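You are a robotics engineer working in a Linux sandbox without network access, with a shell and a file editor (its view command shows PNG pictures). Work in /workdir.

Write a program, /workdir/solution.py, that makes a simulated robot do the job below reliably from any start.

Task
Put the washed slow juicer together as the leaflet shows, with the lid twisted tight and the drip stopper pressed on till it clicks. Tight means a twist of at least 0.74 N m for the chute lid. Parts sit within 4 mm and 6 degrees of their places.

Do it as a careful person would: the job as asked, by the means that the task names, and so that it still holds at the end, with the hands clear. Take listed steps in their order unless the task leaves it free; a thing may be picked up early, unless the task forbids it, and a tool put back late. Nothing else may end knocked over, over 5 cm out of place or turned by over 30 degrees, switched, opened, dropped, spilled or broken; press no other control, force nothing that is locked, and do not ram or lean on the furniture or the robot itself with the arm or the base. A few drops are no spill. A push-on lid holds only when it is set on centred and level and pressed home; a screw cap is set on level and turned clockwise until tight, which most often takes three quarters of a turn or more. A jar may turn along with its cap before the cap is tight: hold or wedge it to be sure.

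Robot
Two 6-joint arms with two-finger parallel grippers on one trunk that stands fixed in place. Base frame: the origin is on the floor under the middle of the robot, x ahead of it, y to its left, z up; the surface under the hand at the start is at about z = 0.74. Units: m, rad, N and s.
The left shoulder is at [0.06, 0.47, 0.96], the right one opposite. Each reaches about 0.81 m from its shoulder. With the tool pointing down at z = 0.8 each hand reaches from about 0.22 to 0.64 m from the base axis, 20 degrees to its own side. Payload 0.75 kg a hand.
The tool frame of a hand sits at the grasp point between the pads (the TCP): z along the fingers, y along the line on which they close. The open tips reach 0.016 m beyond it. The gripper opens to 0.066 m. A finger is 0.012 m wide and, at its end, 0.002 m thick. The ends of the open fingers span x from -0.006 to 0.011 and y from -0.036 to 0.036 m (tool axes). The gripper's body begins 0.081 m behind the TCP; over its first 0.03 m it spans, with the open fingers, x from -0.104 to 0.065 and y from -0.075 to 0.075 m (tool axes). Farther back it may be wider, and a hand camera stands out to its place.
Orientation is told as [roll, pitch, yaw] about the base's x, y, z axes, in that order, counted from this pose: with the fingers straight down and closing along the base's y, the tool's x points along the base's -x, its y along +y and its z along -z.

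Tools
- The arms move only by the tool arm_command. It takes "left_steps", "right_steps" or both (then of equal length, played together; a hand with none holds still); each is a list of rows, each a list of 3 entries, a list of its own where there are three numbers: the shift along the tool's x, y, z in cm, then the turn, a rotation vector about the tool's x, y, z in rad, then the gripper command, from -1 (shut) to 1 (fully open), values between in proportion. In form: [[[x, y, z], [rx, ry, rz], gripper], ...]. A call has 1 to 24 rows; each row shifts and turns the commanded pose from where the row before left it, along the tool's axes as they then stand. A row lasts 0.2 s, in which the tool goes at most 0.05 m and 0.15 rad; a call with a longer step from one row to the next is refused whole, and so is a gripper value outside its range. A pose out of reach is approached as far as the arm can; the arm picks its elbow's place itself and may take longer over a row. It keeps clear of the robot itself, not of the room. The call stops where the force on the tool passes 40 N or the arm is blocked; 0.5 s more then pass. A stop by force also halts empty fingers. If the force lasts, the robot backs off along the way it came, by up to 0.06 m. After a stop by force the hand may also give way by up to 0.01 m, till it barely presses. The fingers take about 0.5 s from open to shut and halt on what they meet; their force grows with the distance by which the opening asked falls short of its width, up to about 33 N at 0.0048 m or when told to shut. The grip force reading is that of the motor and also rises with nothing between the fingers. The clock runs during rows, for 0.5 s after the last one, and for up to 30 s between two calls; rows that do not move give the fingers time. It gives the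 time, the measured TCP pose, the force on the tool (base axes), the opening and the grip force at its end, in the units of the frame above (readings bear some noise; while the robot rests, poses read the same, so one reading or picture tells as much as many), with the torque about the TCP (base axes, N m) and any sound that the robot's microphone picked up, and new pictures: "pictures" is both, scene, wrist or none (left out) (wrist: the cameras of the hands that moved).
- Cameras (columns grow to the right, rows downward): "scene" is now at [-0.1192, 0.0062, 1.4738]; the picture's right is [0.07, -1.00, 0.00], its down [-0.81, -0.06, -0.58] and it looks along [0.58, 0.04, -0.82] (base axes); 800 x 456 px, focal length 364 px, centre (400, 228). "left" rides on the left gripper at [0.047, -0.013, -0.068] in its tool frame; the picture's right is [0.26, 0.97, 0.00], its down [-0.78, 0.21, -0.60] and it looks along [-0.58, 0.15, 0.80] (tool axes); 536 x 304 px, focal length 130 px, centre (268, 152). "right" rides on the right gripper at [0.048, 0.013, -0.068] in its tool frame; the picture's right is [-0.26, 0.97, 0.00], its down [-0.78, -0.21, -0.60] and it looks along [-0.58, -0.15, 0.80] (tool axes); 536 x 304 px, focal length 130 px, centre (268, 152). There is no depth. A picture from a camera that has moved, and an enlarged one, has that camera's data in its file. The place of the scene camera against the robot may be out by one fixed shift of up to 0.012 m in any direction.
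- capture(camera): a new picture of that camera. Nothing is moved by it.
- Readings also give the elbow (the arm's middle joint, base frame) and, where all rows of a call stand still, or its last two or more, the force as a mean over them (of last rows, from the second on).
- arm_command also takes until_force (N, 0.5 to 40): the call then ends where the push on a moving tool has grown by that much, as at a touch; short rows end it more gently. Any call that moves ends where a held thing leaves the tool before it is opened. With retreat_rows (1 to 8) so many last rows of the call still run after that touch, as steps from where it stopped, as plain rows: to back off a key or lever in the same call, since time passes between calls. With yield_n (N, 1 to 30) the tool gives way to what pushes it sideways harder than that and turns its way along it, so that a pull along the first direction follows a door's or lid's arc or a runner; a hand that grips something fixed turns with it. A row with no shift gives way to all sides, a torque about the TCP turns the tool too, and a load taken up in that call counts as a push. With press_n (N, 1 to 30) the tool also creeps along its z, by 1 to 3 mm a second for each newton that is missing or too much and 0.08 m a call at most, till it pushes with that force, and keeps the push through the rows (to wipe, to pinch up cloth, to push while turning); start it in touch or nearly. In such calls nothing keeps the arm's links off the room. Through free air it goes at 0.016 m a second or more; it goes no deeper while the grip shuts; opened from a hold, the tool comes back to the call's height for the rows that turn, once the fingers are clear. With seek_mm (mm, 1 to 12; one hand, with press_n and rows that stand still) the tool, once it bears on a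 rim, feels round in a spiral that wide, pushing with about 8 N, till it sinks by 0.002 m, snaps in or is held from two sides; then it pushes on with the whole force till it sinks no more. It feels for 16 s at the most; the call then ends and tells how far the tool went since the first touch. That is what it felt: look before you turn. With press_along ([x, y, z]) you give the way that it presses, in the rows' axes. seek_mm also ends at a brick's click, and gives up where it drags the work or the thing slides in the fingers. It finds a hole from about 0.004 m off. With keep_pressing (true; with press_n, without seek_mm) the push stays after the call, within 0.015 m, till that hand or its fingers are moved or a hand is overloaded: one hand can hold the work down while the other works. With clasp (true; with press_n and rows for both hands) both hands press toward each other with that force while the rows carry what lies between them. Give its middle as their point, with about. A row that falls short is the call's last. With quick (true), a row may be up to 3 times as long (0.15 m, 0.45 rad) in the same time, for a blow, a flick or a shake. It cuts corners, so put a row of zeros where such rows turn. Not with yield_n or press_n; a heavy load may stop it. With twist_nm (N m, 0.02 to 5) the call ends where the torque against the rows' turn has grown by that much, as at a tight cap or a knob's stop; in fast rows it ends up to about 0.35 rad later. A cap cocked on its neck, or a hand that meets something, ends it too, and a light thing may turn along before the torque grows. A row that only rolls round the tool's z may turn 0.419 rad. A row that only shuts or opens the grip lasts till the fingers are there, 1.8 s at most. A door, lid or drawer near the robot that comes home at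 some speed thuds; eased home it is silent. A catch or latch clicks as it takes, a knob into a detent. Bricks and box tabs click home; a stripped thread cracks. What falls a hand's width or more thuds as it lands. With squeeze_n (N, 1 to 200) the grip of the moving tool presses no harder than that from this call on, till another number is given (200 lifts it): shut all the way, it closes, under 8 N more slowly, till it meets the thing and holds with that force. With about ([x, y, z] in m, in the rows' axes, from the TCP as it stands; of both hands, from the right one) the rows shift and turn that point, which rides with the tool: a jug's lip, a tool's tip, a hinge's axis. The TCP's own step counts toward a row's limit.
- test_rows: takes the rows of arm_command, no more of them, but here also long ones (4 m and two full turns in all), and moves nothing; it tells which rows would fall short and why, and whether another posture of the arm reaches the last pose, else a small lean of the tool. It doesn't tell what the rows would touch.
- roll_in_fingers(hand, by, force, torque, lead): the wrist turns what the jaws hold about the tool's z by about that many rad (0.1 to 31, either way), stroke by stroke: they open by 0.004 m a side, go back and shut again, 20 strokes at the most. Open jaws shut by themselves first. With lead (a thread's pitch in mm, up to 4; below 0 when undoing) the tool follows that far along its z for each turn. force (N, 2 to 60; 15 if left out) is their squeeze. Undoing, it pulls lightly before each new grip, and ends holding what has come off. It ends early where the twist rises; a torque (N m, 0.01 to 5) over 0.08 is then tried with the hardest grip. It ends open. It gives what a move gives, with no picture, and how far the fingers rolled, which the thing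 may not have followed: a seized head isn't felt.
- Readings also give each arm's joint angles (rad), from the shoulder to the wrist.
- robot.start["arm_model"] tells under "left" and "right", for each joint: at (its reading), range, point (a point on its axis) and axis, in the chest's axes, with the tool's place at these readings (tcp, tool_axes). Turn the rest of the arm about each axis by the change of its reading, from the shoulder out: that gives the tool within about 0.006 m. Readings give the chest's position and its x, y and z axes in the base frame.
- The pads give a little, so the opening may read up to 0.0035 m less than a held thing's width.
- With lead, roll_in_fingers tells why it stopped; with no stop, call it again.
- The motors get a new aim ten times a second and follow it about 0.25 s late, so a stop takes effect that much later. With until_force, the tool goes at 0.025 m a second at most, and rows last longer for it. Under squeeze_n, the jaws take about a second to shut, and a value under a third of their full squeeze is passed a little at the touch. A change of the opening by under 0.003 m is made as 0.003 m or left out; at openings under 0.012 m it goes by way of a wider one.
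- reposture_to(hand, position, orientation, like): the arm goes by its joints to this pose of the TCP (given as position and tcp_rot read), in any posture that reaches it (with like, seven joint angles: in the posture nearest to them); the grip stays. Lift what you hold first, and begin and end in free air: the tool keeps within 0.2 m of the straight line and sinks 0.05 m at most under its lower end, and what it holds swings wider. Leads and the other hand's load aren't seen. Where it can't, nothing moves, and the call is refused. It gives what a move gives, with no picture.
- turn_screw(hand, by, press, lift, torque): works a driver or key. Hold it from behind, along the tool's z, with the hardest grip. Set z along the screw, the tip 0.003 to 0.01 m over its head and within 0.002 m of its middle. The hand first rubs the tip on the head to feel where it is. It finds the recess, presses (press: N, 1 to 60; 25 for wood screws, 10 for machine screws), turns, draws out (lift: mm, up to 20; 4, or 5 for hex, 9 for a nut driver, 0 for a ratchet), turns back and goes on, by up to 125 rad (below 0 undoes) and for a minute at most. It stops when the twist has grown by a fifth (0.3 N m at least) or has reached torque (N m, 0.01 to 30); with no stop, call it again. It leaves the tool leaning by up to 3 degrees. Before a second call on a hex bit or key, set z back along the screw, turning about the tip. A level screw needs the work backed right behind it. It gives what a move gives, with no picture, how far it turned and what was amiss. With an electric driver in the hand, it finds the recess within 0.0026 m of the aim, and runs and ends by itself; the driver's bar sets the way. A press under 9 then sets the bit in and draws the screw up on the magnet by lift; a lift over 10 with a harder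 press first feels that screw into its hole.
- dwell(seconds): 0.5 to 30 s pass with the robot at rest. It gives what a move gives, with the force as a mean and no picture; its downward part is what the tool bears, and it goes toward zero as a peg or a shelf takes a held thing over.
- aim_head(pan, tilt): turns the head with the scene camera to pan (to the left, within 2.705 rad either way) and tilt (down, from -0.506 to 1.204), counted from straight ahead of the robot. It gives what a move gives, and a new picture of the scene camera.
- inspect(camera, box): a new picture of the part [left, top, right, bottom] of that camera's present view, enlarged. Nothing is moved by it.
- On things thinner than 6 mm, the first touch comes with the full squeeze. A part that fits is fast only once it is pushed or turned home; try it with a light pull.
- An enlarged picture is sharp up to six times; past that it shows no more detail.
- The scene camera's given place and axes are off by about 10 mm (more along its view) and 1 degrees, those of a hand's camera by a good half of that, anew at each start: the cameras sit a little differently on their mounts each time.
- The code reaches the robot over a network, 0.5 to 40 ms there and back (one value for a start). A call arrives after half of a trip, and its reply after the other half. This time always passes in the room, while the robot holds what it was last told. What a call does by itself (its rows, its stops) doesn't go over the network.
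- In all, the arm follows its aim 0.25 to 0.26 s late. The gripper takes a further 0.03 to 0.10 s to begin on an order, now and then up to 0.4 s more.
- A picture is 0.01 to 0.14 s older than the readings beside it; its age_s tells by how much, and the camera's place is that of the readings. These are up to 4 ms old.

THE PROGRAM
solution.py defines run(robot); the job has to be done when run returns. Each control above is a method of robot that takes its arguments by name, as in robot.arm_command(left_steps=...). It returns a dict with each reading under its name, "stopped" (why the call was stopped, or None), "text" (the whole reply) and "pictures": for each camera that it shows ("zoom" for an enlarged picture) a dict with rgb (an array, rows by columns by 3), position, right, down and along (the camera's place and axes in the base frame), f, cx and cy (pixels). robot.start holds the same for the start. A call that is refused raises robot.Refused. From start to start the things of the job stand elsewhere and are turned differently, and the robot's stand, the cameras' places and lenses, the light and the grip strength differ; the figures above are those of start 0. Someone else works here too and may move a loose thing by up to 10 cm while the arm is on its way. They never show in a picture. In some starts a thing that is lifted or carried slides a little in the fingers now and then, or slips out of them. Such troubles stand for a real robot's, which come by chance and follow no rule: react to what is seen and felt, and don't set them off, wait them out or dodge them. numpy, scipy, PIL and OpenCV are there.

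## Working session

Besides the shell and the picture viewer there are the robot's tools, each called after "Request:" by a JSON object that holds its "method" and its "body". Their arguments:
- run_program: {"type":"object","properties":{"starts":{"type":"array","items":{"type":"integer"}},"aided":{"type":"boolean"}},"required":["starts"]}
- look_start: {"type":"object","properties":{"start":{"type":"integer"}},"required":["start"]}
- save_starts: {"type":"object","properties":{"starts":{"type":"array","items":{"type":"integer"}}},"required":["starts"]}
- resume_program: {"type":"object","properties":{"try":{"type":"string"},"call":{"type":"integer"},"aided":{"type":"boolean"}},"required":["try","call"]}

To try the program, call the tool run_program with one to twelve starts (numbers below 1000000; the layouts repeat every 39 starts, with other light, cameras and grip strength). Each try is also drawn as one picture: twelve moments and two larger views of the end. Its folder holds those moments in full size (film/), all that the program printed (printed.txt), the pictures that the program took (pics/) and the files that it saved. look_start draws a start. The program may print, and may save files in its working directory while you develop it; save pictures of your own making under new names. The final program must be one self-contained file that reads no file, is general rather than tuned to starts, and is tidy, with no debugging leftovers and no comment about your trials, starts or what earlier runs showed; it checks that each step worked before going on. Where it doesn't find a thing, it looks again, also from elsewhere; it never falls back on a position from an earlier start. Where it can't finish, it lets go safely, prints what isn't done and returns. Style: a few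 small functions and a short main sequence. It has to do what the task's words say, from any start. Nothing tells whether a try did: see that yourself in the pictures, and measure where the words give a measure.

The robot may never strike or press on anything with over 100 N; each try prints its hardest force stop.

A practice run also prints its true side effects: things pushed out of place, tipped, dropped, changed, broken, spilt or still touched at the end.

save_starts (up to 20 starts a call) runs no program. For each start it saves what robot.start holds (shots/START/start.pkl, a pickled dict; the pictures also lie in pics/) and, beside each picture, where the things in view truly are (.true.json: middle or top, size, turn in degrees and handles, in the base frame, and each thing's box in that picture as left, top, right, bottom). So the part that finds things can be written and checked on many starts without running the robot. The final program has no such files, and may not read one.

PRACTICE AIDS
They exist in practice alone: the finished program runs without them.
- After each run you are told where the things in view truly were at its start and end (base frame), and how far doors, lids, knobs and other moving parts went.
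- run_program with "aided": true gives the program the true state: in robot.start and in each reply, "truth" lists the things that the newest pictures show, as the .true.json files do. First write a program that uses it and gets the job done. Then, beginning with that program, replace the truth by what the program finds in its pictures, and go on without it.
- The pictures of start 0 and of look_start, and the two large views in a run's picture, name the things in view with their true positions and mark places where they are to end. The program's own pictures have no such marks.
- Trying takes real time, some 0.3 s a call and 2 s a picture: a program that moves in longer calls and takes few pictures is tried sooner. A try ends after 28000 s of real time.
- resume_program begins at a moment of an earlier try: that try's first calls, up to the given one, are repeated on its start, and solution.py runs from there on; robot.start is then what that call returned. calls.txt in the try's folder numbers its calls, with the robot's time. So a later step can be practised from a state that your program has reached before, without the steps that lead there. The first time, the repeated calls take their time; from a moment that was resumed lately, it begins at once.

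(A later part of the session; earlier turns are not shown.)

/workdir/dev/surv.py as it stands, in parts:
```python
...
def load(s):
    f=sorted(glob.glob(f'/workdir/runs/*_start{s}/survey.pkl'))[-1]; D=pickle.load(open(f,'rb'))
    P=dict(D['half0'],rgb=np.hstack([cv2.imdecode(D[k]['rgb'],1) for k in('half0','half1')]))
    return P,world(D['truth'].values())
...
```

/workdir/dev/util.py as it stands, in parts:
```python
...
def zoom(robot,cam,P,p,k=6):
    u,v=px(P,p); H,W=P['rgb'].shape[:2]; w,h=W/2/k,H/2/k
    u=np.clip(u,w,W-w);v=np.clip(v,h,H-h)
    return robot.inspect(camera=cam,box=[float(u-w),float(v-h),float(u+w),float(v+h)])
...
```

```bash
cd /workdir; cat src/j_force.py src/k_main.py; cat dev/hooks.py dev/main_log.py dev/picsof.py
```

```text
# ---------------------------------------------------------------- pressing and twisting

TIGHT = 0.82  # N m; the call that turns the lid runs on a little beyond it
STROKE = np.arange(24, -25, -6) * DEG


def point_at(scene, part, start, end):
    """Bring the shut fingertips to a point over a part, from where they can go on to a second point.
    Returns the arm, and the tool's poses at the two."""
    plan = plan_touch(scene.rooms(part), FINGERTIPS, end)
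    plan.arm.opening = 0
    over = reach_for(scene, plan, part, shifted(plan.take[0], start - end))
    return plan.arm, over, shifted(over, end - start)


def draw_back(arm, over):
    arm.glide(over, backed_off(over, arm.hold, 0.045), pace=0.3)
    arm.hold = None


def press_stopper(scene):
    """Push straight down on the stopper, harder and harder, until it clicks. The drum gives a little under it."""
    stopper = scene.parts["stopper"]
    arm, over, touch = point_at(scene, stopper, *apply(stopper.T, np.outer([22, 16], UP) * MM))
    arm.glide(touch, pace=0.2, touching=True)
    arm.heard = ""
    for newtons in (12, 24, 32):
        arm.bear_down(arm.joints(halted(touch, -4)), newtons)
        if "snap" in arm.heard or "click" in arm.heard:
            break
    arm.bear_down(arm.joints(touch), 0)
    draw_back(arm, over)
    if not scene.look(arm, stopper, [SEATED]):
        scene.lose(stopper)
    if "snap" not in arm.heard and "click" not in arm.heard:
        raise Trouble("the stopper has not clicked")


def hangs(scene, part):
    """Whether a part is the seal, caught on the tip of the shaft."""
    aside, height, _ = misfit(part, scene.seat(part.name))
    return part.name == "seal" and aside < 12 and 4 < height < 45


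def tap_seal(scene):
    """A seal that hangs aslant on the shaft slides down when its high side is nudged level."""
    seal, seat = scene.parts["seal"], scene.seat("seal")
    outward = -unit(seal.T[:3, 2] * [1, 1, 0])
    middle = apply(seal.T, 5 * MM * UP)
    high = middle + 9 * MM * seal.T[:3, 2] + 11.5 * MM * unit(outward - (outward @ seal.T[:3, 2]) * seal.T[:3, 2])
    arm, over, level = point_at(scene, seal, high, np.r_[seat[:2, 3], middle[2] + 2 * MM] + 12 * MM * outward)
    arm.glide(level, pace=0.15, touching=True)
    arm.trim(level, MM, 2, touching=True)
    draw_back(arm, over)
    if not find_on_seat(scene, seal, seat, arm):
        scene.lose(seal)


def turn_lid(arm, lid, stroke):
    """One clockwise stroke. The fingertips bear on the lid, as the pads alone would slip. Says whether it is tight."""
    q = arm.joints(stroke[0])
    arm.opening = 56 * MM
    arm.bear_down(q, 7)
    grasp(arm, lid)
    arm.bear_down(q, 22)
    try:
        arm.glide(*stroke[1:], pace=0.45, touching=True, push=22, twist_nm=TIGHT)
    except Stopped:
        if "twist" not in arm.reply["stopped"] and "torque" not in arm.reply["stopped"]:
            raise
    tight = bool(arm.reply["stopped"])
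    arm.relax()
    arm.set_opening(OPEN)
    return tight


def twist_lid(scene):
    """Turn the lid, stroke by stroke, until two strokes in a row meet its full resistance."""
    lid = scene.parts["lid"]
    plan = plan_touch(scene.rooms(lid), CHUTE_FOOT, lid.p, STROKE)
    arm, stroke, tight = plan.arm, shifted(plan.take, -lid.p), 0
    arm.opening = OPEN
    reach_for(scene, plan, lid, halted(plan.take[0], 4))
    for _ in range(14):
        tight = tight + 1 if turn_lid(arm, lid, shifted(stroke, lid.p)) else 0
        if tight == 2:
            return let_go(arm)
        over = halted(shifted(stroke, lid.p), 4)
        arm.glide(*over[np.abs(arm.joints(over) - arm.q).sum(1).argmin()::-1], pace=0.8)
        if not scene.look(arm, lid, [SEATED]) or not is_seated(scene, lid):
            raise Trouble("the lid does not sit level")
        arm.trim(halted(shifted(stroke[0], lid.p), 4), 1.2 * MM)
    raise Trouble("the lid does not get tight")
# ---------------------------------------------------------------- the job

LOOKOUTS = [(0.27, 0.3), (0.27, 0.08), (0.5, 0.2), (0.27, 0.5)]  # from where a hand sees what the head does not
FASTEN = {"stopper": press_stopper, "lid": twist_lid}


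def survey(scene):
    """Find the parts, and learn how the cameras and the arms truly sit."""
    for arm in scene.arms:
        arm.follow([arm.joints(scene.parking(arm))])
    scene.lenses["scene"] = scene.robot.aim_head(pan=0, tilt=0.9)["pictures"]["scene"]
    scene.head.local = camera_pose(scene.lenses["scene"])
    scene.find_all()
    scene.calibrate_head()
    for arm in scene.arms:
        scene.travel(arm, pose((0.36, 0.3 * arm.side, 0.96)) @ spin(Z, -0.5 * arm.side) @ spin(Y, -0.35) @ DOWN)
        scene.calibrate_mount(arm)
        scene.look(arm)
        scene.park(arm)


def recover(scene, view, name):
    """Find a part that is missing: first round where it was last seen, then all over the table."""
    if part := scene.lost.get(name):
        if name in PLACES and PLACES[name].on in scene.parts and misfit(part, scene.seat(name))[0] < 60:
            if find_on_seat(scene, part, scene.seat(name)):
                scene.parts[name] = scene.lost.pop(name)
                return
        around = (part.p[:2] + [[-0.25], [0.25]]).clip(*WORKTOP)
        if scene.find(view, name, around) or scene.find(view, name, around, down=True):
            return
    scene.find(view, name)


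def take_stock(scene, name):
    """Look the table over, find what has moved or fallen, and make sure of this part and of the base."""
    view = scene.overview()
    for part in [part for part in scene.parts.values() if not part.parent and part.p[2] < TABLE + 0.01]:
        if has_gone(view, part):
            scene.lose(part)
    for missing in [other for other in SHAPES if other not in scene.parts]:
        recover(scene, view, missing)
    for wanted in ("base", name):
        if wanted not in scene.parts:
            look_around(scene, wanted)
    scene.see(scene.parts["base"], STANDING)


def look_around(scene, name):
    """Search for a part with the hand cameras."""
    for (x, y), arm in itertools.product(LOOKOUTS, scene.arms):
        scene.travel(arm, pose((x, y * arm.side, 0.98)) @ spin(Y, -1.8 * (x - 0.27)) @ DOWN)
        scene.look(arm)
        area = (np.array([x + 0.03, y * arm.side]) + [[-0.15], [0.15]]).clip(*WORKTOP)
        view = scene.view(arm, np.array(box(*area.T, [TABLE])), 2)
        found = scene.find(view, name, area) or scene.find(view, name, area, down=True)
        scene.park(arm)
        if found:
            return
    if not scene.find(scene.overview(), name, down=True):
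        raise Trouble(f"the {name} is not to be found")


def clear_hands(scene):
    """Put down what is held, let go, and take both arms out of the way."""
    for arm in scene.arms:
        if arm.held:
            arm.set_opening(0)
            put_aside(scene, arm) if arm.width > 0.8 * MM else scene.lose(arm.held)
        if arm.hold:
            let_go(arm)
        scene.park(arm)


def fit_part(scene, name):
    """Do one step of the leaflet. Each round begins with a look, so the last one checks the result."""
    troubles, fastened = collections.Counter(), name not in FASTEN
    for _ in range(9):
        try:
            clear_hands(scene)
            take_stock(scene, name)
            part = scene.parts[name]
            if not is_seated(scene, part):
                tap_seal(scene) if hangs(scene, part) else move(scene, part)
            elif not fastened:
                FASTEN[name](scene)
                fastened = True
            else:
                return part.attach(scene.parts[PLACES[name].on])
        except (Trouble, scene.robot.Refused) as trouble:
            troubles[str(trouble)] += 1
            if troubles[str(trouble)] == 3:
                break
    if name not in scene.parts or not hangs(scene, scene.parts[name]):  # the auger can still push the seal home
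        raise Trouble("; ".join(troubles) or f"the {name} does not stay in its place")


def run(robot):
    scene, steps = Scene(robot), list(PLACES)
    try:
        survey(scene)
        while steps:
            fit_part(scene, steps[0])
            steps.pop(0)
        print("The juicer is put together.")
    except (Trouble, robot.Refused) as trouble:
        print(f"Stopped: {trouble}. Not done: {', '.join(steps)}.")
        with contextlib.suppress(Trouble, robot.Refused):
            clear_hands(scene)
# ---------------------------------------------------------------- development only
import os, pickle, sys, time, traceback
np.set_printoptions(precision=1, suppress=True, linewidth=200)
NAMES={'juicer motor base':'base','juice beaker':'beaker','pulp pot':'pot','froth sieve':'sieve','juicer drum':'drum','shaft seal':'seal','wiper cage':'cage','strainer basket':'basket','juicer auger':'auger','fruit hopper':'hopper','fruit pusher':'pusher','drip stopper':'stopper','chute lid':'lid'}
OFF=dict(drum=(-.002,.0112,0),base=(0,.023,0))
class Traced:
    def __init__(s,robot):
        s.robot=robot; s.start=robot.start; s.Refused=robot.Refused; s.n=0; s.truth={}; s.t=0; s.cost=collections.Counter(); s.cnt=collections.Counter(); s.note(robot.start); s.f=open('log.txt','w'); s.raw=open('raw.txt','w')
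    def note(s,r):
        s.t=r.get('time',s.t)
        for t in r.get('truth',[]):
            if t['name'] in NAMES: s.truth[NAMES[t['name']]]=t
    def __getattr__(s,k):
        def call(**a):
            t0=time.time(); r=getattr(s.robot,k)(**a); s.cost[k+a.get('camera','')]+=time.time()-t0; s.cnt[k+a.get('camera','')]+=1; s.n+=1; s.note(r); s.last=r
            print(s.n,k,{x:(y if 'steps' not in x else len(y)) for x,y in a.items()},'\n',r['text'],file=s.raw,flush=True)
            extra=[l for l in r['text'].split('\n') if l and not l.startswith(('time','left','right','chest','head pan'))]
            if k!='inspect' and extra: log('   !',k,' | '.join(extra)[:300])
            return r
        return call
def log(*a): print('%d %.0fs'%(TR.n,TR.t),*a,file=TR.f,flush=True)
def tr(name):
    t=TR.truth.get(name); return t and '%.0f %.0f z%.0f..%.0f t%s y%.0f'%(*np.array(t['centre'][:2])*1e3,*(np.array(t['foot_top_z'])-.74)*1e3,t['tilt'],t['yaw'])
def est(p):
    return '%s %.1f %.1f z%.1f t%.1f y%.0f'%(p.name,*apply(p.T,np.r_[0,0,hull_of(p.name).middle[2]]-OFF.get(p.name,(0,0,0)))[:2]*1e3,(p.p[2]-.74)*1e3,lean_of(p.T)/DEG,yaw_of(p.T)/DEG)
def overlay(view,bodies):
    im=view.rgb.copy()
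    for b in bodies:
        p,t=view.outline(b,bodies,7)
        if not len(p): continue
        uv=view.project(p); d=view.misses(uv,view.normals(p,t))[1]
        for (u,v),e in zip(uv,d): cv2.circle(im,(int(u*16),int(v*16)),14,(0,255,0) if e<1.3 else (255,0,255),-1,cv2.LINE_AA,4)
    return im
_fit=fit
def fit(sights,free,search=True):
    before={f:f.local for f in free}; t0=time.process_time(); shares,doubt=_fit(sights,free,search)
    if len(sights)<=3 and not QUIET and sights[0][0].size[0]<1000 and search:
        log('  fit',' '.join('%s:%.2f'%(b.name[:4] or 'f',v) for b,v in shares.items()),'|',' '.join('%s %s'%(f.name or 'hand',untwist(inv(before[f])@f.local)/([MM]*3+[DEG]*3)) for f in free),'%.1fs'%(time.process_time()-t0))
        ims=[overlay(v,b) for v,b in sights]; H=max(i.shape[0] for i in ims)
        im=np.hstack([cv2.resize(i,(i.shape[1]*H//i.shape[0],H)) for i in ims]); cv2.imwrite('fit%03d.jpg'%TR.n,im[...,::-1],[1,85])
        for f in free:
            if f.name and TR.truth: log('     ',est(f),'| true',tr(f.name))
    return shares,doubt
QUIET=False
def _wrap(name):
    f=getattr(Arm,name)
    def g(self,*a,**k):
        n=TR.n; target=a[-1] if name=='glide' else a[0]
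        try: return f(self,*a,**k)
        finally:
          d=target[:3,3]-self.hand.p
          if TR.n>n: log('  '+name,self.name[0],'x%d'%(TR.n-n),'miss',d*1e3,'%.1fdeg'%(np.linalg.norm(untwist(inv(self.hand.T)@target)[3:])/DEG),'F',np.array(self.reply[self.name+'_contact_force']),'Mz',self.reply[self.name+'_moment'][2],'w%.1f'%(self.width*1e3))
    setattr(Arm,name,g)
_wrap('glide'); _wrap('trim')
_plan=plan_move
def plan_move(rooms,name,*a):
    t0=time.process_time(); p=_plan(rooms,name,*a)
    log('PLAN',name,p and '%s lean %.0f flip %d pinch %d cost %.1f drop %.0f'%(p.arm.name,180-lean_of(p.hold.pose)/DEG,p.hold.pose[2,0]>0,p.hold.grip.radius>0,p.cost,p.drop),'%.1fs'%(time.process_time()-t0)); return p
def save_state(scene,tag):
    S=dict(n=TR.n,head=scene.head.local,lens={k:dict(v,rgb=np.broadcast_to(np.uint8(0),v['rgb'].shape[:2]+(0,))) for k,v in scene.lenses.items()},truth=TR.truth,parts={k:p.T for k,p in scene.parts.items()},parents={k:p.parent.name for k,p in scene.parts.items() if p.parent},
      arms=[{k:getattr(a,k) for k in('error','doubt','lead','opening','q')}|dict(cam=a.camera.local) for a in scene.arms])
def load_state(robot,path):
    S=pickle.load(open(path,'rb')); robot.start=dict(robot.start,pictures=S['lens']); scene=Scene(robot); scene.head.local=S['head']; TR.truth={**S['truth'],**TR.truth}
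    scene.parts={k:Frame(T,shape=SHAPES[k],name=k) for k,T in S['parts'].items()}
    for k,v in S.get('parents',{}).items(): scene.parts[k].attach(scene.parts[v])
    for a,d in zip(scene.arms,S['arms']):
        a.camera.local=d.pop('cam'); vars(a).update(d); a.pose_bodies()
    TR.n=S['n']; return scene
def true_pose(n):
    t=TR.truth[n]; return pose(np.r_[t['centre'][:2],.74])@spin(Z,t['yaw']*DEG)@pose(OFF.get(n,(0,0,0)))
def find_state(robot,tag=None):
    import glob
    q=np.r_[[Arm(types_ns(robot),n,k).q for n,k in(('left',1),('right',-1))]]
    best=min((np.abs(np.array([a['q'] for a in pickle.load(open(f,'rb'))['arms']])-q).max()-1e-9*int(f.split('/')[3][:3]),f) for f in glob.glob('/workdir/runs/*/state_%s.pkl'%(tag or '*')))
    log('state',best); return best[1]
def types_ns(robot):
    import types,pickle
    st=dict(robot.start); st['pictures']=pickle.load(open('/workdir/shots/0/start.pkl','rb'))['pictures']; return types.SimpleNamespace(start=st)

def _trace(owner,name,show=lambda a,r:''):
    f=globals()[name] if owner is None else getattr(owner,name)
    def g(*a,**k):
        t0=time.process_time()
        try: r=f(*a,**k)
        except Exception as e:
            if not getattr(e,'logged',0): e.logged=1; log('TROUBLE in',name,type(e).__name__,e)
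            raise
        log('-',name,show(a,r),'%.1fs'%(time.process_time()-t0)); return r
    globals().__setitem__(name,g) if owner is None else setattr(owner,name,g)
_trace(Scene,'find',lambda a,r:'%s %s %s | true %s'%(a[2],r,r and est(a[0].parts[a[2]]),tr(a[2])))
_trace(Scene,'lose',lambda a,r:a[1].name)
_trace(None,'plan_touch',lambda a,r:'%s lean %.0f cost %.1f'%(r.arm.name,180-lean_of(r.hold.pose)/DEG,r.cost))
_trace(None,'line_up',lambda a,r:'%s %s misfit %s'%(a[1].arm.held.name,a[3:],misfit(a[1].arm.held,a[2])))
_trace(None,'grasp',lambda a,r:'w%.1f g%s'%(a[0].width*1e3,a[0].reply[a[0].name+'_grip_force']))
_trace(None,'take_stock',lambda a,r:'%s misfit %s | true %s | base %s true %s'%(a[1],misfit(a[0].parts[a[1]],a[0].seat(a[1])),tr(a[1]),est(a[0].parts['base']),tr('base')))
_trace(None,'turn_lid',lambda a,r:str(r))
for _n in 'pick_up set_down put_aside press_stopper tap_seal twist_lid look_around clear_hands plan_part'.split(): _trace(None,_n)
def _bear(self,q,n,f=Arm.bear_down):
    f(self,q,n); log('  bear',n,'F',np.array(self.reply[self.name+'_contact_force']),'M',self.reply[self.name+'_moment'],'dz %.1f'%(1e3*(self.hand.p[2]-self.links(q)[2][2,3])))
Arm.bear_down=_bear
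_run,_fit_part,_survey,_cal,_Scene=run,fit_part,survey,Scene.calibrate_head,Scene
def fit_part(scene,name):
    if TODO and name not in TODO or name in SKIP: return
    save_state(scene,name); _fit_part(scene,name); log('DONE',name,misfit(scene.parts[name],scene.seat(name)),'| true',tr(name))
def cal(scene):
    global QUIET
    log('found',list(scene.parts)); h=scene.head.local; _cal(scene); QUIET=False; log('head',untwist(inv(h)@scene.head.local)/([MM]*3+[DEG]*3))
    for p in scene.parts.values(): log(est(p),'| true',tr(p.name))
Scene.calibrate_head=cal
SKIP=[]
def run(robot):
    global TR,QUIET,Scene,survey
    TR=robot=Traced(robot); QUIET=not RESUME
    try:
        if RESUME:
            path=find_state(robot,RESUME); scene=load_state(robot,path); Scene=lambda r:scene; survey=lambda s:None
            SKIP.extend(list(PLACES)[:list(PLACES).index(RESUME)])
        _run(robot)
        if robot.start.get('truth'): robot.inspect(camera='scene',box=[250,80,560,257]); log('END',' | '.join(n+' '+str(tr(n)) for n in SHAPES))
        log('cpu %.0f'%time.process_time())
    except Exception:
        log(traceback.format_exc()); print(traceback.format_exc()[-600:])
from lib import *
import json,re
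def calls(run):
    "call number -> (kind, args text, readings dict, picture dict)"
    out={};cur=None
    for l in open(f'/workdir/runs/{run}/raw.txt'):
        m=re.match(r'(\d+) (\w+) (\{.*)',l)
        if m: cur=out[int(m.group(1))]=dict(kind=m.group(2),args=m.group(3)); continue
        m=re.match(r' ?([\w ]+): (\[.*\]|[-\d.]+)$',l.strip())
        if m and cur is not None: cur[m.group(1)]=json.loads(m.group(2))
    files=sorted(glob.glob(f'/workdir/runs/{run}/pics/*_zoom.png'),key=lambda f:int(os.path.basename(f).split('_')[0]))
    ins=[n for n in out if out[n]['kind']=='inspect']
    assert len(files)==len(ins),(len(files),len(ins))
    for n,f in zip(ins,files): out[n]['file']=f
    return out
def picture(c):
    P=json.load(open(c['file'][:-3]+'json')); P['rgb']=cv2.imread(c['file'])[...,::-1].copy(); return P
def reading(C,n,hand):
    while hand+'_position' not in C[n]: n-=1
    r=C[n]; return pose(r[hand+'_position'],Rotation.from_euler('xyz',r[hand+'_tcp_rot']).as_matrix())@DOWN, r[hand+'_grip_width'], r[hand+'_grip_force']
class Squashed:
    def __init__(self, piece, factors): self.piece, self.factors, self.surface = piece, np.array(factors), piece.surface
    def edges(self, eye, spacing):
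        points, tangents = self.piece.edges(eye / self.factors, spacing)
        return [p * self.factors for p in points], [unit(t * self.factors) for t in tangents]
    def hides(self, eye, points): return self.piece.hides(eye / self.factors, points / self.factors)
```

```bash
cd /workdir; ls runs/018_start3 | head -50 | tr '\n' ' '; echo; grep -n "stop" runs/018_start3/log.txt | cut -c1-220 | head -50
```

```text
calls.txt film film.png fit019.jpg fit021.jpg fit024.jpg fit026.jpg fit030.jpg fit033.jpg fit035.jpg fit038.jpg fit043.jpg fit046.jpg fit049.jpg fit052.jpg fit055.jpg fit060.jpg fit065.jpg fit069.jpg fit072.jpg fit075.jpg fit077.jpg fit086.jpg fit089.jpg fit092.jpg fit095.jpg fit098.jpg fit104.jpg fit109.jpg fit114.jpg fit118.jpg fit123.jpg fit126.jpg fit130.jpg fit132.jpg fit137.jpg fit140.jpg fit143.jpg fit146.jpg fit150.jpg fit155.jpg fit159.jpg fit162.jpg fit164.jpg fit175.jpg fit179.jpg log.txt pics printed.txt raw.txt 
21:29 47s - find stopper False False | true 226 318 z0..18 t0 y-163 0.4s
64:68 88s - find stopper False False | true 226 318 z0..18 t0 y-163 0.3s
71:71 88s - find stopper False False | true 226 318 z0..18 t0 y-163 0.4s
116:117 152s - find stopper False False | true 226 318 z0..18 t0 y-163 0.4s
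122:118 152s STATE stopper {'arm_command': '45:178s', 'aim_head': '1:6s', 'inspectscene': '48:129s', 'inspectleft': '22:36s', 'inspectright': '2:3s'} cpu 75 mem 215256
124:120 152s - find stopper False False | true 226 318 z0..18 t0 y-163 0.4s
126:124 158s - find stopper True stopper 228.0 323.4 z-0.0 t0.0 y-0 | true 226 318 z0..18 t0 y-163 0.2s
131:126 161s - take_stock stopper misfit [ 293.7 -146.6    0. ] | true 226 318 z0..18 t0 y-163 | base base 469.5 41.8 z-0.0 t0.0 y-94 true 467 38 z0..182 t0 y-94 3.0s
132:126 161s PLAN stopper left lean 10 flip 0 pinch 0 cost 3.2 drop 0 1.4s
134:130 170s   fit stop:0.87 f:0.98 f:0.15 | hand [-0.3  0.2  0.4 -0.1  0.1 -0. ] stopper [-1.6 -1.6 -0.   0.   0.  -0. ] 0.2s
135:130 170s       stopper 226.5 321.8 z-0.0 t0.0 y-0 | true 226 318 z0..18 t0 y-163
136:132 170s   fit stop:0.88 f:0.98 f:0.15 | hand [-0.1 -0.1 -0.   0.   0.1  0.1] stopper [ 0.1  0.  -0.   0.   0.  -0. ] 0.2s
137:132 170s       stopper 226.5 321.8 z-0.1 t0.0 y-0 | true 226 318 z0..18 t0 y-163
141:137 177s   fit stop:0.80 f:0.96 | hand [ 0.9  1.  -0.6 -0.1  0.2  0.1] stopper [-0.8 -0.8 -1.9 -1.5  1.3  0. ] 0.1s
142:137 177s       stopper 230.5 320.1 z40.2 t1.7 y0 | true 229 318 z42..61 t1 y-163
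144:140 182s   fit seal:0.80 base:0.82 drum:0.56 stop:0.78 f:0.20 f:0.79 | hand [ 0.4 -0.4  0.4  0.1  0.3  0.1] stopper [ 0.1  0.2 -0.1 -0.1  0.2 -0. ] 0.5s
145:140 182s       stopper 421.4 106.4 z168.2 t1.0 y99 | true 419 103 z170..189 t3 y-64
146:140 182s - line_up stopper (28, 0, 4) misfit [ 3.3 21.7  1. ] 0.9s
148:143 184s   fit seal:0.81 base:0.84 drum:0.55 stop:0.90 f:0.15 f:0.77 | hand [-0.1  0.1  0.   0.   0.  -0.1] stopper [ 0.4  0.4  0.8 -0.2  0.2  0. ] 0.5s
149:143 184s       stopper 423.5 105.4 z158.0 t0.3 y99 | true 421 102 z159..178 t2 y-63
151:146 185s   fit seal:0.81 base:0.83 drum:0.50 stop:0.96 f:0.10 f:0.82 | hand [-0.1 -0.   0.  -0.   0.1  0. ] stopper [ 0.1  0.2  0.5 -0.6  0.  -0. ] 0.4s
152:146 185s       stopper 424.0 104.4 z158.1 t0.7 y99 | true 422 101 z159..178 t2 y-63
153:146 185s - line_up stopper (11.5, 0, 1) misfit [ 0.4 11.5  0.7] 1.7s
156:150 188s   fit seal:0.85 base:0.86 drum:0.82 stop:0.96 f:0.10 f:0.79 | hand [ 0.1 -0.1 -0.2  0.   0.1  0. ] stopper [ 0.1  0.1  0.2 -0.9  0.4  0. ] 0.4s
157:150 188s       stopper 423.4 104.4 z146.7 t1.1 y99 | true 422 101 z147..166 t2 y-63
159:155 192s   fit seal:0.72 base:0.75 drum:0.70 stop:0.95 f:0.65 f:0.86 | hand [ 0.2 -0.4  0.  -0.1 -0.1 -0.1] stopper [-0.  -0.3  0.2  0.6 -0.4  0. ] 0.5s
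160:155 192s       stopper 423.3 104.5 z146.7 t0.8 y-94 | true 422 101 z147..165 t0 y-62
166:159 197s - take_stock stopper misfit [0.9 0.4 0.8] | true 422 101 z147..165 t0 y-62 | base base 469.5 41.8 z-0.0 t0.0 y-94 true 467 38 z0..182 t0 y-94 1.2s
168:162 202s   fit seal:0.25 base:0.81 drum:0.72 stop:1.00 f:0.00 f:0.85 | hand [0.3 0.1 0.1 0.1 0.1 0.2] stopper [-0.3  0.5 -0.6 -0.2 -0.2  0. ] 0.6s
169:162 202s       stopper 423.8 104.7 z146.1 t0.7 y-94 | true 422 101 z147..165 t0 y-62
170:164 202s   fit seal:0.30 base:0.83 drum:0.72 stop:0.98 f:0.60 f:0.81 | hand [-0.4  0.   0.   0.  -0.1  0. ] stopper [-0.   0.2 -0.2  0.   0.1 -0. ] 0.5s
171:164 202s       stopper 424.0 104.7 z145.9 t0.7 y-94 | true 422 101 z147..165 t0 y-62
180:175 216s   fit seal:0.40 base:0.81 drum:0.62 stop:0.99 f:0.00 f:0.89 | hand [0.4 0.2 0.  0.  0.1 0.1] stopper [ 0.5 -0.5 -1.7 -0.1  0.4 -0. ] 0.6s
181:175 216s       stopper 423.5 104.2 z144.2 t0.3 y-94 | true 421 100 z146..164 t0 y-61
186:179 221s - take_stock stopper misfit [ 0.4 -2.1  0.3] | true 421 100 z146..164 t0 y-61 | base base 469.5 41.8 z-0.0 t0.0 y-94 true 467 38 z0..182 t0 y-94 1.4s
187:179 221s DONE stopper [ 0.4 -2.1  0.3] | true 421 100 z146..164 t0 y-61
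188:180 221s END base 467 38 z0..182 t0 y-94 | drum 482 36 z120..200 t0 y-93 | pot 358 -167 z0..85 t0 y154 | beaker 657 -285 z0..85 t0 y-21 | sieve 269 -11 z0..26 t0 y176 | seal 492 37 z126..136 t0 y-67 | stopper 421 100
```

```bash
cd /workdir; cat dev/planseal.py; cat dev/lib.py; cat dev/build.py
```

```text
from plantest import *
for s in map(int,sys.argv[1:]):
    st=pickle.load(open(f'/workdir/shots/{s}/start.pkl','rb')); W=world(json.load(open(f'/workdir/shots/{s}/pics/000_scene.true.json'))['things'])
    robot=types.SimpleNamespace(start=st); arms=[Arm(robot,n,k) for n,k in (('left',1),('right',-1))]; t0=time.time()
    for n,pl in PLACES.items():
        goal=W[pl.on].T@pose(np.array(pl.seat)*MM)
        if n=='seal': break
        W[n].local=goal
    rooms=[Room(a,[b for k,b in W.items() if k!=n]+[Frame(shape=TRUNK)],max(W[n].p[0]+.11,W['base'].p[0]+.14)) for a in arms]
    p=plan_move(rooms,n,W[n].T,goal,pl); rel=''
    if not p: rel='RELAY'; p=plan_move(rooms,n,pose((.33,.1,.74)),goal,pl)
    print(s,rel,p and '%s lean %.0f cost %.0f drop %.0f'%(p.arm.name,180-lean_of(p.hold.pose)/DEG,p.cost,p.drop),p and (p.arm.joints(p.take)[3:],p.arm.joints(p.put)[3:]),'%.0fs'%(time.time()-t0),flush=True)
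import sys,pickle,glob,os,time; sys.path.insert(0,'/workdir/dev')
from show import sheet
import util
for _f in sorted(glob.glob('/workdir/src/*.py')): exec(compile(open(_f).read(),_f,'exec'))
np.set_printoptions(precision=2,suppress=True,linewidth=170)
def camT(P):
    R=np.c_[P['right'],P['down'],P['along']]; u,_,v=np.linalg.svd(R); return pose(P['position'],u@v)
def overlay(view,bodies,k=1,crop=True,pad=25,step=5):
    im=cv2.resize(view.rgb,None,fx=k,fy=k,interpolation=cv2.INTER_CUBIC); U=[]
    for b in bodies:
        p,t=view.outline(b,bodies,step)
        if not len(p): continue
        uv=view.project(p); d=view.misses(uv,view.normals(p,t))[1]; U.append(uv)
        for (u,v),e in zip(uv,d): cv2.circle(im,(int(((u+.5)*k-.5)*16),int(((v+.5)*k-.5)*16)),10,(0,255,0) if e<1.3 else (255,0,255),-1,cv2.LINE_AA,4)
    if crop and U:
        U=np.concatenate(U)*k; a=np.maximum(U.min(0)-pad,0).astype(int); b=(U.max(0)+pad).astype(int); im=im[a[1]:b[1],a[0]:b[0]]
    return np.ascontiguousarray(im)
def fitsize(im,w,h=None):
    s=min(w/im.shape[1],(h or w)/im.shape[0]); return cv2.resize(im,None,fx=s,fy=s,interpolation=cv2.INTER_AREA if s<1 else cv2.INTER_CUBIC)
import sys,glob
# build.py [main-file [resume-state [parts,...]]]
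a=sys.argv[1:]
s='\n\n'.join(open(f).read().rstrip('\n')+'\n' for f in sorted(glob.glob('/workdir/src/*.py')))
if a:
    s+='\n\n'+open('/workdir/dev/hooks.py').read()+'\nRESUME=%r\nTODO=%r\n'%(a[1] if len(a)>1 and a[1]!='-' else None,a[2].split(',') if len(a)>2 else None)+open('/workdir/dev/%s.py'%a[0]).read()
open('/workdir/solution.py','w').write(s); compile(s,'s','exec')
```

```bash
cd /workdir; ls view | head -80 | tr '\n' ' '; echo; ls pics | head; python3 -c "
import json
d=json.load(open('shots/3/pics/000_scene.true.json'))
for t in d['things']: print(t)
" | cut -c1-330
```

```text
a.png b.png m.png 
{'name': 'juicer motor base', 'centre': [0.467, 0.038, 0.831], 'size': [0.22, 0.205, 0.182], 'yaw': -94.0, 'tilt': 0, 'foot_top_z': [0.74, 0.922], 'box': [412, 100, 491, 206]}
{'name': 'juice beaker', 'centre': [0.657, -0.285, 0.782], 'size': [0.058, 0.058, 0.085], 'yaw': -21.0, 'tilt': 0, 'foot_top_z': [0.74, 0.825], 'box': [560, 130, 585, 157]}
{'name': 'pulp pot', 'centre': [0.358, -0.167, 0.782], 'size': [0.058, 0.058, 0.085], 'yaw': 154.0, 'tilt': 0, 'foot_top_z': [0.74, 0.825], 'box': [509, 194, 543, 229]}
{'name': 'froth sieve', 'centre': [0.269, -0.011, 0.753], 'size': [0.058, 0.058, 0.026], 'yaw': 176.0, 'tilt': 0, 'foot_top_z': [0.74, 0.766], 'box': [447, 217, 470, 239]}
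{'name': 'juicer drum', 'centre': [0.457, 0.302, 0.78], 'size': [0.16, 0.174, 0.08], 'yaw': -88.0, 'tilt': 0, 'foot_top_z': [0.74, 0.82], 'box': [341, 118, 392, 177]}
{'name': 'shaft seal', 'centre': [0.293, 0.335, 0.745], 'size': [0.03, 0.03, 0.01], 'yaw': 17.0, 'tilt': 0, 'foot_top_z': [0.74, 0.75], 'box': [338, 186, 349, 197]}
{'name': 'wiper cage', 'centre': [0.454, 0.467, 0.773], 'size': [0.108, 0.108, 0.066], 'yaw': -78.0, 'tilt': 0, 'foot_top_z': [0.74, 0.806], 'box': [303, 115, 341, 155]}
{'name': 'strainer basket', 'centre': [0.281, 0.492, 0.774], 'size': [0.098, 0.098, 0.068], 'yaw': 142.0, 'tilt': 0, 'foot_top_z': [0.74, 0.808], 'box': [268, 154, 308, 194]}
{'name': 'juicer auger', 'centre': [0.495, -0.305, 0.778], 'size': [0.074, 0.074, 0.076], 'yaw': -90.0, 'tilt': 0, 'foot_top_z': [0.74, 0.816], 'box': [561, 174, 595, 204]}
{'name': 'fruit hopper', 'centre': [0.377, -0.332, 0.763], 'size': [0.104, 0.104, 0.046], 'yaw': 17.0, 'tilt': 0, 'foot_top_z': [0.74, 0.786], 'box': [569, 205, 613, 242]}
{'name': 'fruit pusher', 'centre': [0.246, -0.325, 0.786], 'size': [0.048, 0.048, 0.092], 'yaw': -42.0, 'tilt': 0, 'foot_top_z': [0.74, 0.832], 'box': [571, 254, 604, 279]}
{'name': 'drip stopper', 'centre': [0.226, 0.318, 0.749], 'size': [0.022, 0.022, 0.018], 'yaw': -163.0, 'tilt': 0, 'foot_top_z': [0.74, 0.758], 'box': [335, 207, 343, 214]}
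{'name': 'chute lid', 'centre': [0.49, -0.16, 0.777], 'size': [0.13, 0.13, 0.075], 'yaw': -90.0, 'tilt': 0, 'foot_top_z': [0.74, 0.815], 'box': [501, 159, 548, 200]}
```

```bash
cd /workdir; ls start0/pics; python3 - <<'E'
import cv2
im=cv2.imread('runs/018_start3/film.png'); print(im.shape)
E
ls runs | head -60 | tr '\n' ' '
```

```text
000_left.json
000_left.png
000_right.json
000_right.png
000_scene.json
000_scene.png
(1000, 1280, 3)
002_start1 003_start0 004_start0 005_start0 005_start1 006_start0 006_start13 006_start9 007_start0 008_start2 008_start3 009_start0 009_start1 009_start13 009_start4 009_start9 010_start4 011_start4 012_start13 013_start4 014_start4 015_start0 016_start0 016_start1 016_start2 016_start3 016_start4 016_start5 016_start6 016_start7 016_start8 016_start9 017_start0 017_start1 017_start16 017_start3 017_start7 017_start8 018_start1 018_start10 018_start11 018_start12 018_start16 018_start19 018_start3 018_start4 018_start7 018_start9 
```

View /workdir/start0/pics/000_scene.png

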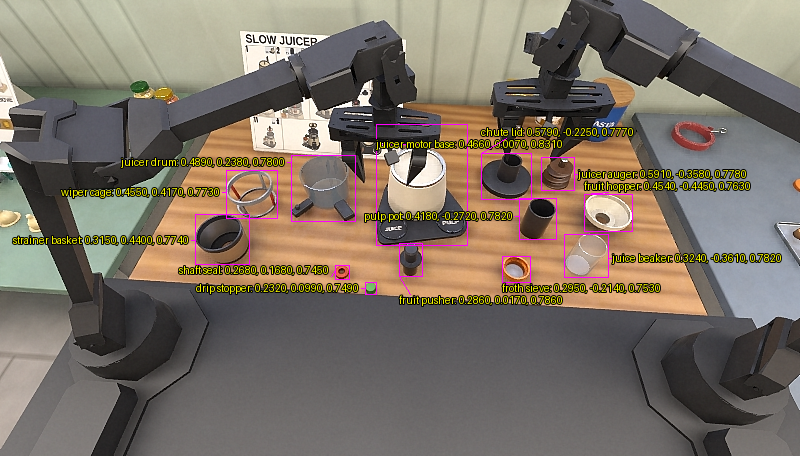

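```bash
cd /workdir; ls runs/002_start1/pics runs/003_start0/pics | head -40; python3 - <<'E'
import cv2,glob
fs=sorted(glob.glob('runs/002_start1/pics/*zoom.png'))
print(fs)
E
```

```text
runs/002_start1/pics:
000_left.json
000_left.png
000_right.json
000_right.png
000_scene.json
000_scene.png

runs/003_start0/pics:
000_left.json
000_left.png
000_right.json
000_right.png
000_scene.json
000_scene.png
004_scene.json
004_scene.png
005_zoom.json
005_zoom.png
006_zoom.json
006_zoom.png
007_zoom.json
007_zoom.png
008_zoom.json
008_zoom.png
009_zoom.json
009_zoom.png
010_scene.json
010_scene.png
011_zoom.json
011_zoom.png
012_zoom.json
012_zoom.png
013_zoom.json
013_zoom.png
014_zoom.json
014_zoom.png
015_zoom.json
015_zoom.png
016_zoom.json
[]
```

```bash
cd /workdir; python3 - <<'E'
import cv2,glob,numpy as np
fs=sorted(glob.glob('runs/003_start0/pics/*zoom.png'))[:6]
ims=[cv2.resize(cv2.imread(f),(600,342),interpolation=cv2.INTER_AREA) for f in fs]
cv2.imwrite('view/a.png',np.vstack([np.hstack(ims[i:i+2]) for i in (0,2,4)]))
E
```

```text
(no output)
```

View /workdir/view/a.png

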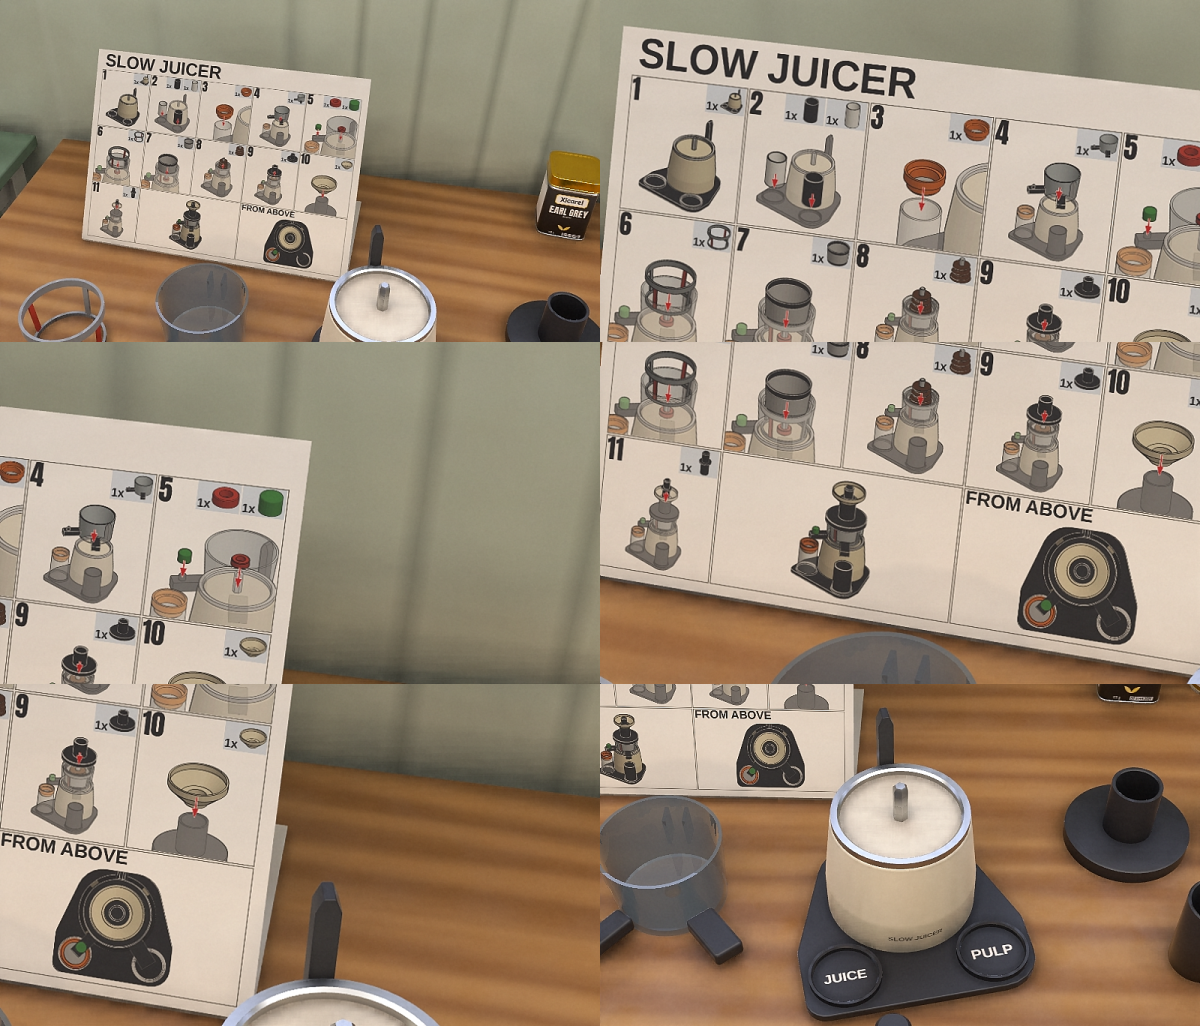

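```bash
cd /workdir; for s in 16 19 11 1 4 9 10 3 7 12; do echo -n "$s: "; awk '/STATE seal/{f=1} /STATE stopper/{f=0} f&&/- grasp/{printf "%s %s %s; ",$1,$5,$6}' runs/018_start$s/log.txt; echo; done; grep -n "bear\|snap" runs/018_start{3,7,12,9}/log.txt | cut -c1-200
```

```text
16: 95 w25.3 g5.0; 
19: 89 w26.4 g6.8; 
11: 
1: 102 w25.7 g6.8; 
4: 107 w25.9 g5.3; 
9: 91 w25.6 g5.2; 
10: 89 w26.9 g5.4; 
3: 83 w25.9 g3.8; 
7: 102 w25.4 g4.5; 
12: 92 w25.4 g4.8; 139 w26.8 g6.8; 187 w27.2 g4.5; 
runs/018_start3/log.txt:175:170 211s   bear 12 F [ 1.2 -0.3 17.4] M [0.28, 0.13, 0.0] dz 2.0
runs/018_start3/log.txt:176:171 212s    ! arm_command heard: snap
runs/018_start3/log.txt:177:171 212s   bear 24 F [-7.7  6.7 26.2] M [0.1, -0.17, -0.11] dz 1.0
runs/018_start3/log.txt:178:172 214s   bear 0 F [-0.2  0.9  1.1] M [0.06, 0.12, -0.08] dz -1.4
runs/018_start7/log.txt:206:224 250s   bear 12 F [ 2.5 -2.5 17. ] M [0.15, 0.21, -0.02] dz 2.8
runs/018_start7/log.txt:207:225 252s    ! arm_command heard: snap
runs/018_start7/log.txt:208:225 252s   bear 24 F [ 0.5  0.6 29. ] M [0.24, 0.26, -0.03] dz 1.0
runs/018_start7/log.txt:209:226 254s   bear 0 F [ 0.7 -0.6  0.2] M [0.09, 0.08, 0.03] dz -2.0
runs/018_start12/log.txt:288:282 443s   bear 12 F [-1.4  3.  16.2] M [0.18, 0.22, -0.05] dz 2.0
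runs/018_start12/log.txt:289:283 445s    ! arm_command heard: snap
runs/018_start12/log.txt:290:283 445s   bear 24 F [-4.9  3.4 27.4] M [-0.22, -0.19, 0.19] dz -8.9
runs/018_start12/log.txt:291:284 447s   bear 0 F [-1.5 -0.3 -0.8] M [0.11, 0.13, -0.04] dz -9.1
runs/018_start9/log.txt:215:213 240s   bear 12 F [-5.2  5.7 14.8] M [0.11, 0.01, 0.05] dz 1.6
runs/018_start9/log.txt:216:214 242s    ! arm_command heard: snap
runs/018_start9/log.txt:217:214 242s   bear 24 F [ 3.5 -3.3 30.4] M [0.28, 0.19, 0.0] dz 0.3
runs/018_start9/log.txt:218:215 243s   bear 0 F [ 1.  -0.8  1.3] M [0.02, 0.04, -0.05] dz -3.0
```

```bash
cd /workdir; sed -n 1,200p runs/018_start11/log.txt | awk '/STATE seal/{f=1} f' | cut -c1-210 | head -48; grep -n "head\|^[0-9]* [0-9]*s seal\|^[0-9]* [0-9]*s base\|^[0-9]* [0-9]*s stopper" runs/018_start11/log.txt | head -5;  head -30 runs/018_start11/log.txt | grep fit | cut -c1-200
```

```text
101 144s STATE seal {'arm_command': '40:143s', 'aim_head': '1:4s', 'inspectscene': '40:122s', 'inspectleft': '18:31s', 'inspectright': '2:3s'} cpu 84 mem 208836
101 144s - clear_hands  0.0s
103 144s - find seal False False | true 205 231 z0..10 t0 y170 0.6s
103 144s - find stopper False False | true 208 144 z0..18 t0 y-129 0.4s
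106 151s   fit siev:0.75 bask:0.74 f:0.33 f:0.02 | hand [1.9 0.7 0.5 0.1 0.4 0.5] 0.2s
107 151s - find seal True seal 200.6 242.8 z0.0 t0.0 y-0 | true 205 231 z0..10 t0 y170 0.1s
108 154s - look_around  1.0s
109 154s   fit base:0.78 drum:0.65 | base [ 0.1  0.  -0.   0.  -0.   0. ] drum [ 0.   0.1 -0.1  0.  -0.1 -0.1] 0.3s
109 154s       base 506.4 20.3 z0.0 t0.0 y-87 | true 503 -3 z0..182 t0 y-89
109 154s       drum 518.5 19.4 z121.5 t0.1 y-88 | true 517 -4 z120..200 t0 y-89
109 154s - take_stock seal misfit [ 396.4 -125.5    0. ] | true 205 231 z0..10 t0 y170 | base base 506.4 20.3 z0.0 t0.0 y-87 true 503 -3 z0..182 t0 y-89 3.3s
109 154s PLAN seal None 9.7s
109 154s PLAN seal None 3.5s
109 154s PLAN seal left lean 16 flip 1 pinch 0 cost 4.1 drop 0 5.4s
109 154s PLAN seal left lean 26 flip 0 pinch 0 cost 14.6 drop 35 5.8s
109 154s - plan_part  24.3s
112 182s   fit bask:0.70 seal:0.64 f:0.65 f:0.08 | hand [ 2.3  0.4  2.6  0.2  0.3 -0.3] seal [ 1.   5.   0.1  0.  -0.  -0. ] 0.2s
112 182s       seal 201.6 247.8 z0.1 t0.0 y-0 | true 205 231 z0..10 t0 y170
114 182s   fit bask:0.64 seal:0.66 f:0.71 f:0.02 | hand [ 0.1 -0.1  0.4  0.1 -0.1 -0. ] seal [ 0.5 -0.4  0.   0.  -0.  -0. ] 0.3s
114 182s       seal 202.1 247.4 z0.1 t0.0 y-0 | true 205 231 z0..10 t0 y170
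115 185s   glide l x1 miss [-0.5 -0.8  0.5] 0.3deg F [ 0.9 -1.3  2.5] Mz -0.01 w50.5
117 185s   fit bask:0.51 seal:0.67 f:0.50 f:0.00 | hand [-0.8  0.4  0.7 -0.1 -0.1  0.2] seal [ 0.6  1.   0.1  0.  -0.  -0. ] 0.3s
117 185s       seal 202.7 248.4 z0.2 t0.0 y-0 | true 205 231 z0..10 t0 y170
118 187s   glide l x1 miss [-0.2 -0.1 -0.2] 0.3deg F [ 2.1 -0.3  2.5] Mz 0.02 w50.5
119 190s TROUBLE in grasp Trouble the fingers missed the seal
122 194s   glide l x1 miss [-1.   1.4 -0.4] 0.4deg F [-0.7  1.2 -5.3] Mz -0.03 w33.0
123 197s - clear_hands  0.2s
125 197s - find stopper False False | true 208 144 z0..18 t0 y-129 0.4s
126 197s   fit base:0.77 drum:0.65 | base [-0. -0. -0.  0. -0. -0.] drum [ 0.1  0.1 -0.1 -0.  -0.1 -0. ] 0.4s
126 197s       base 506.4 20.3 z0.0 t0.0 y-87 | true 503 -3 z0..182 t0 y-89
126 197s       drum 518.6 19.4 z121.4 t0.1 y-88 | true 517 -4 z120..200 t0 y-89
126 197s - take_stock seal misfit [ 397.8 -125.3    0. ] | true 205 231 z0..10 t0 y170 | base base 506.4 20.3 z0.0 t0.0 y-87 true 503 -3 z0..182 t0 y-89 2.1s
126 197s PLAN seal left lean 38 flip 0 pinch 0 cost 22.5 drop 45 13.9s
126 197s - plan_part  13.9s
130 220s   fit bask:0.79 seal:0.61 f:0.36 f:0.41 | hand [-5.  -3.8 -0.7  0.3 -1.1  0. ] seal [ 4.9  3.  -0.1  0.   0.  -0. ] 0.5s
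130 220s       seal 207.6 251.4 z0.1 t0.0 y-0 | true 205 231 z0..10 t0 y170
132 220s   fit bask:0.77 seal:0.62 f:0.38 f:0.42 | hand [-0.  -0.1  0.1 -0.2  0.   0. ] seal [ 0.  -0.2 -0.   0.   0.  -0. ] 0.4s
132 220s       seal 207.6 251.2 z0.1 t0.0 y-0 | true 205 231 z0..10 t0 y170
133 223s   glide l x1 miss [-2.2  1.2 -0.2] 0.6deg F [-3.1  2.   2.3] Mz -0.01 w50.0
135 223s   fit bask:0.77 seal:0.65 f:0.38 f:0.46 | hand [ 0.1  1.7 -0.6 -0.4  0.   0.2] seal [ 3.5 -1.3 -0.   0.   0.  -0. ] 0.4s
135 223s       seal 211.1 249.9 z0.1 t0.0 y-0 | true 205 231 z0..10 t0 y170
136 225s   glide l x1 miss [-0.6 -1.2  1.1] 0.5deg F [ 1.4 -0.5  3.4] Mz 0.03 w50.0
137 226s   trim l x1 miss [ 0.5 -0.4  0.4] 0.3deg F [-0.8 -0.3 -2.3] Mz -0.04 w50.0
138 230s TROUBLE in grasp Trouble the fingers missed the seal
141 233s   glide l x1 miss [-2.  -0.  -0.2] 0.4deg F [-1.7  0.4 -6. ] Mz 0.0 w33.0
143 240s - clear_hands  0.4s
145 240s - lose seal 0.0s
145 240s - find seal False False | true 206 224 z0..10 t0 y163 0.2s
2:16 8s head [-3.3  6.2 14.3 -0.2  0.7 -0.7]
10:16 8s base 506.4 20.3 z0.0 t0.0 y-87 | true 503 -3 z0..182 t0 y-89
18:26 57s STATE drum {'arm_command': '6:24s', 'aim_head': '1:4s', 'inspectscene': '15:62s', 'inspectleft': '2:4s', 'inspectright': '2:3s'} cpu 52 mem 197156
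106:101 144s STATE seal {'arm_command': '40:143s', 'aim_head': '1:4s', 'inspectscene': '40:122s', 'inspectleft': '18:31s', 'inspectright': '2:3s'} cpu 84 mem 208836
18 46s   fit f:0.39 f:0.83 | hand [ 1.1  7.5  3.9 -0.5 -0.1 -0.1] 0.1s
20 46s   fit siev:0.72 bask:0.88 base:0.77 cage:0.91 drum:0.70 f:0.22 | hand [12.  12.7  8.6  1.7  1.   1.7] 0.3s
23 52s   fit f:0.93 f:0.93 | hand [-3.9  5.  -8.1  0.1 -0.2  0.3] 0.1s
25 52s   fit hopp:0.97 lid:0.93 pot:0.75 beak:0.78 siev:0.82 base:0.81 f:0.98 | hand [-21.4  12.8   6.8   1.   -1.1  -2.1] 0.5s
29 57s   fit base:0.91 | base [ 0.  0.  0.  0. -0.  0.] 0.3s
29 57s - take_stock drum misfit [ 241.6 -121.3  175.3] | true 481 234 z0..80 t0 y95 | base base 506.4 20.3 z0.0 t0.0 y-87 true 503 -3 z0..182 t0 y-89 2.7s
32 66s   fit drum:0.52 f:0.05 | hand [ 1.6  1.4  1.  -0.3  0.1  0.2] drum [-0.   0.   0.1 -0.   0.  -0.1] 0.4s
34 66s   fit drum:0.51 f:0.03 | hand [-0.3 -0.1  0.2  0.   0.   0. ] drum [-0.   0.1  0.1 -0.   0.  -0. ] 0.5s
```

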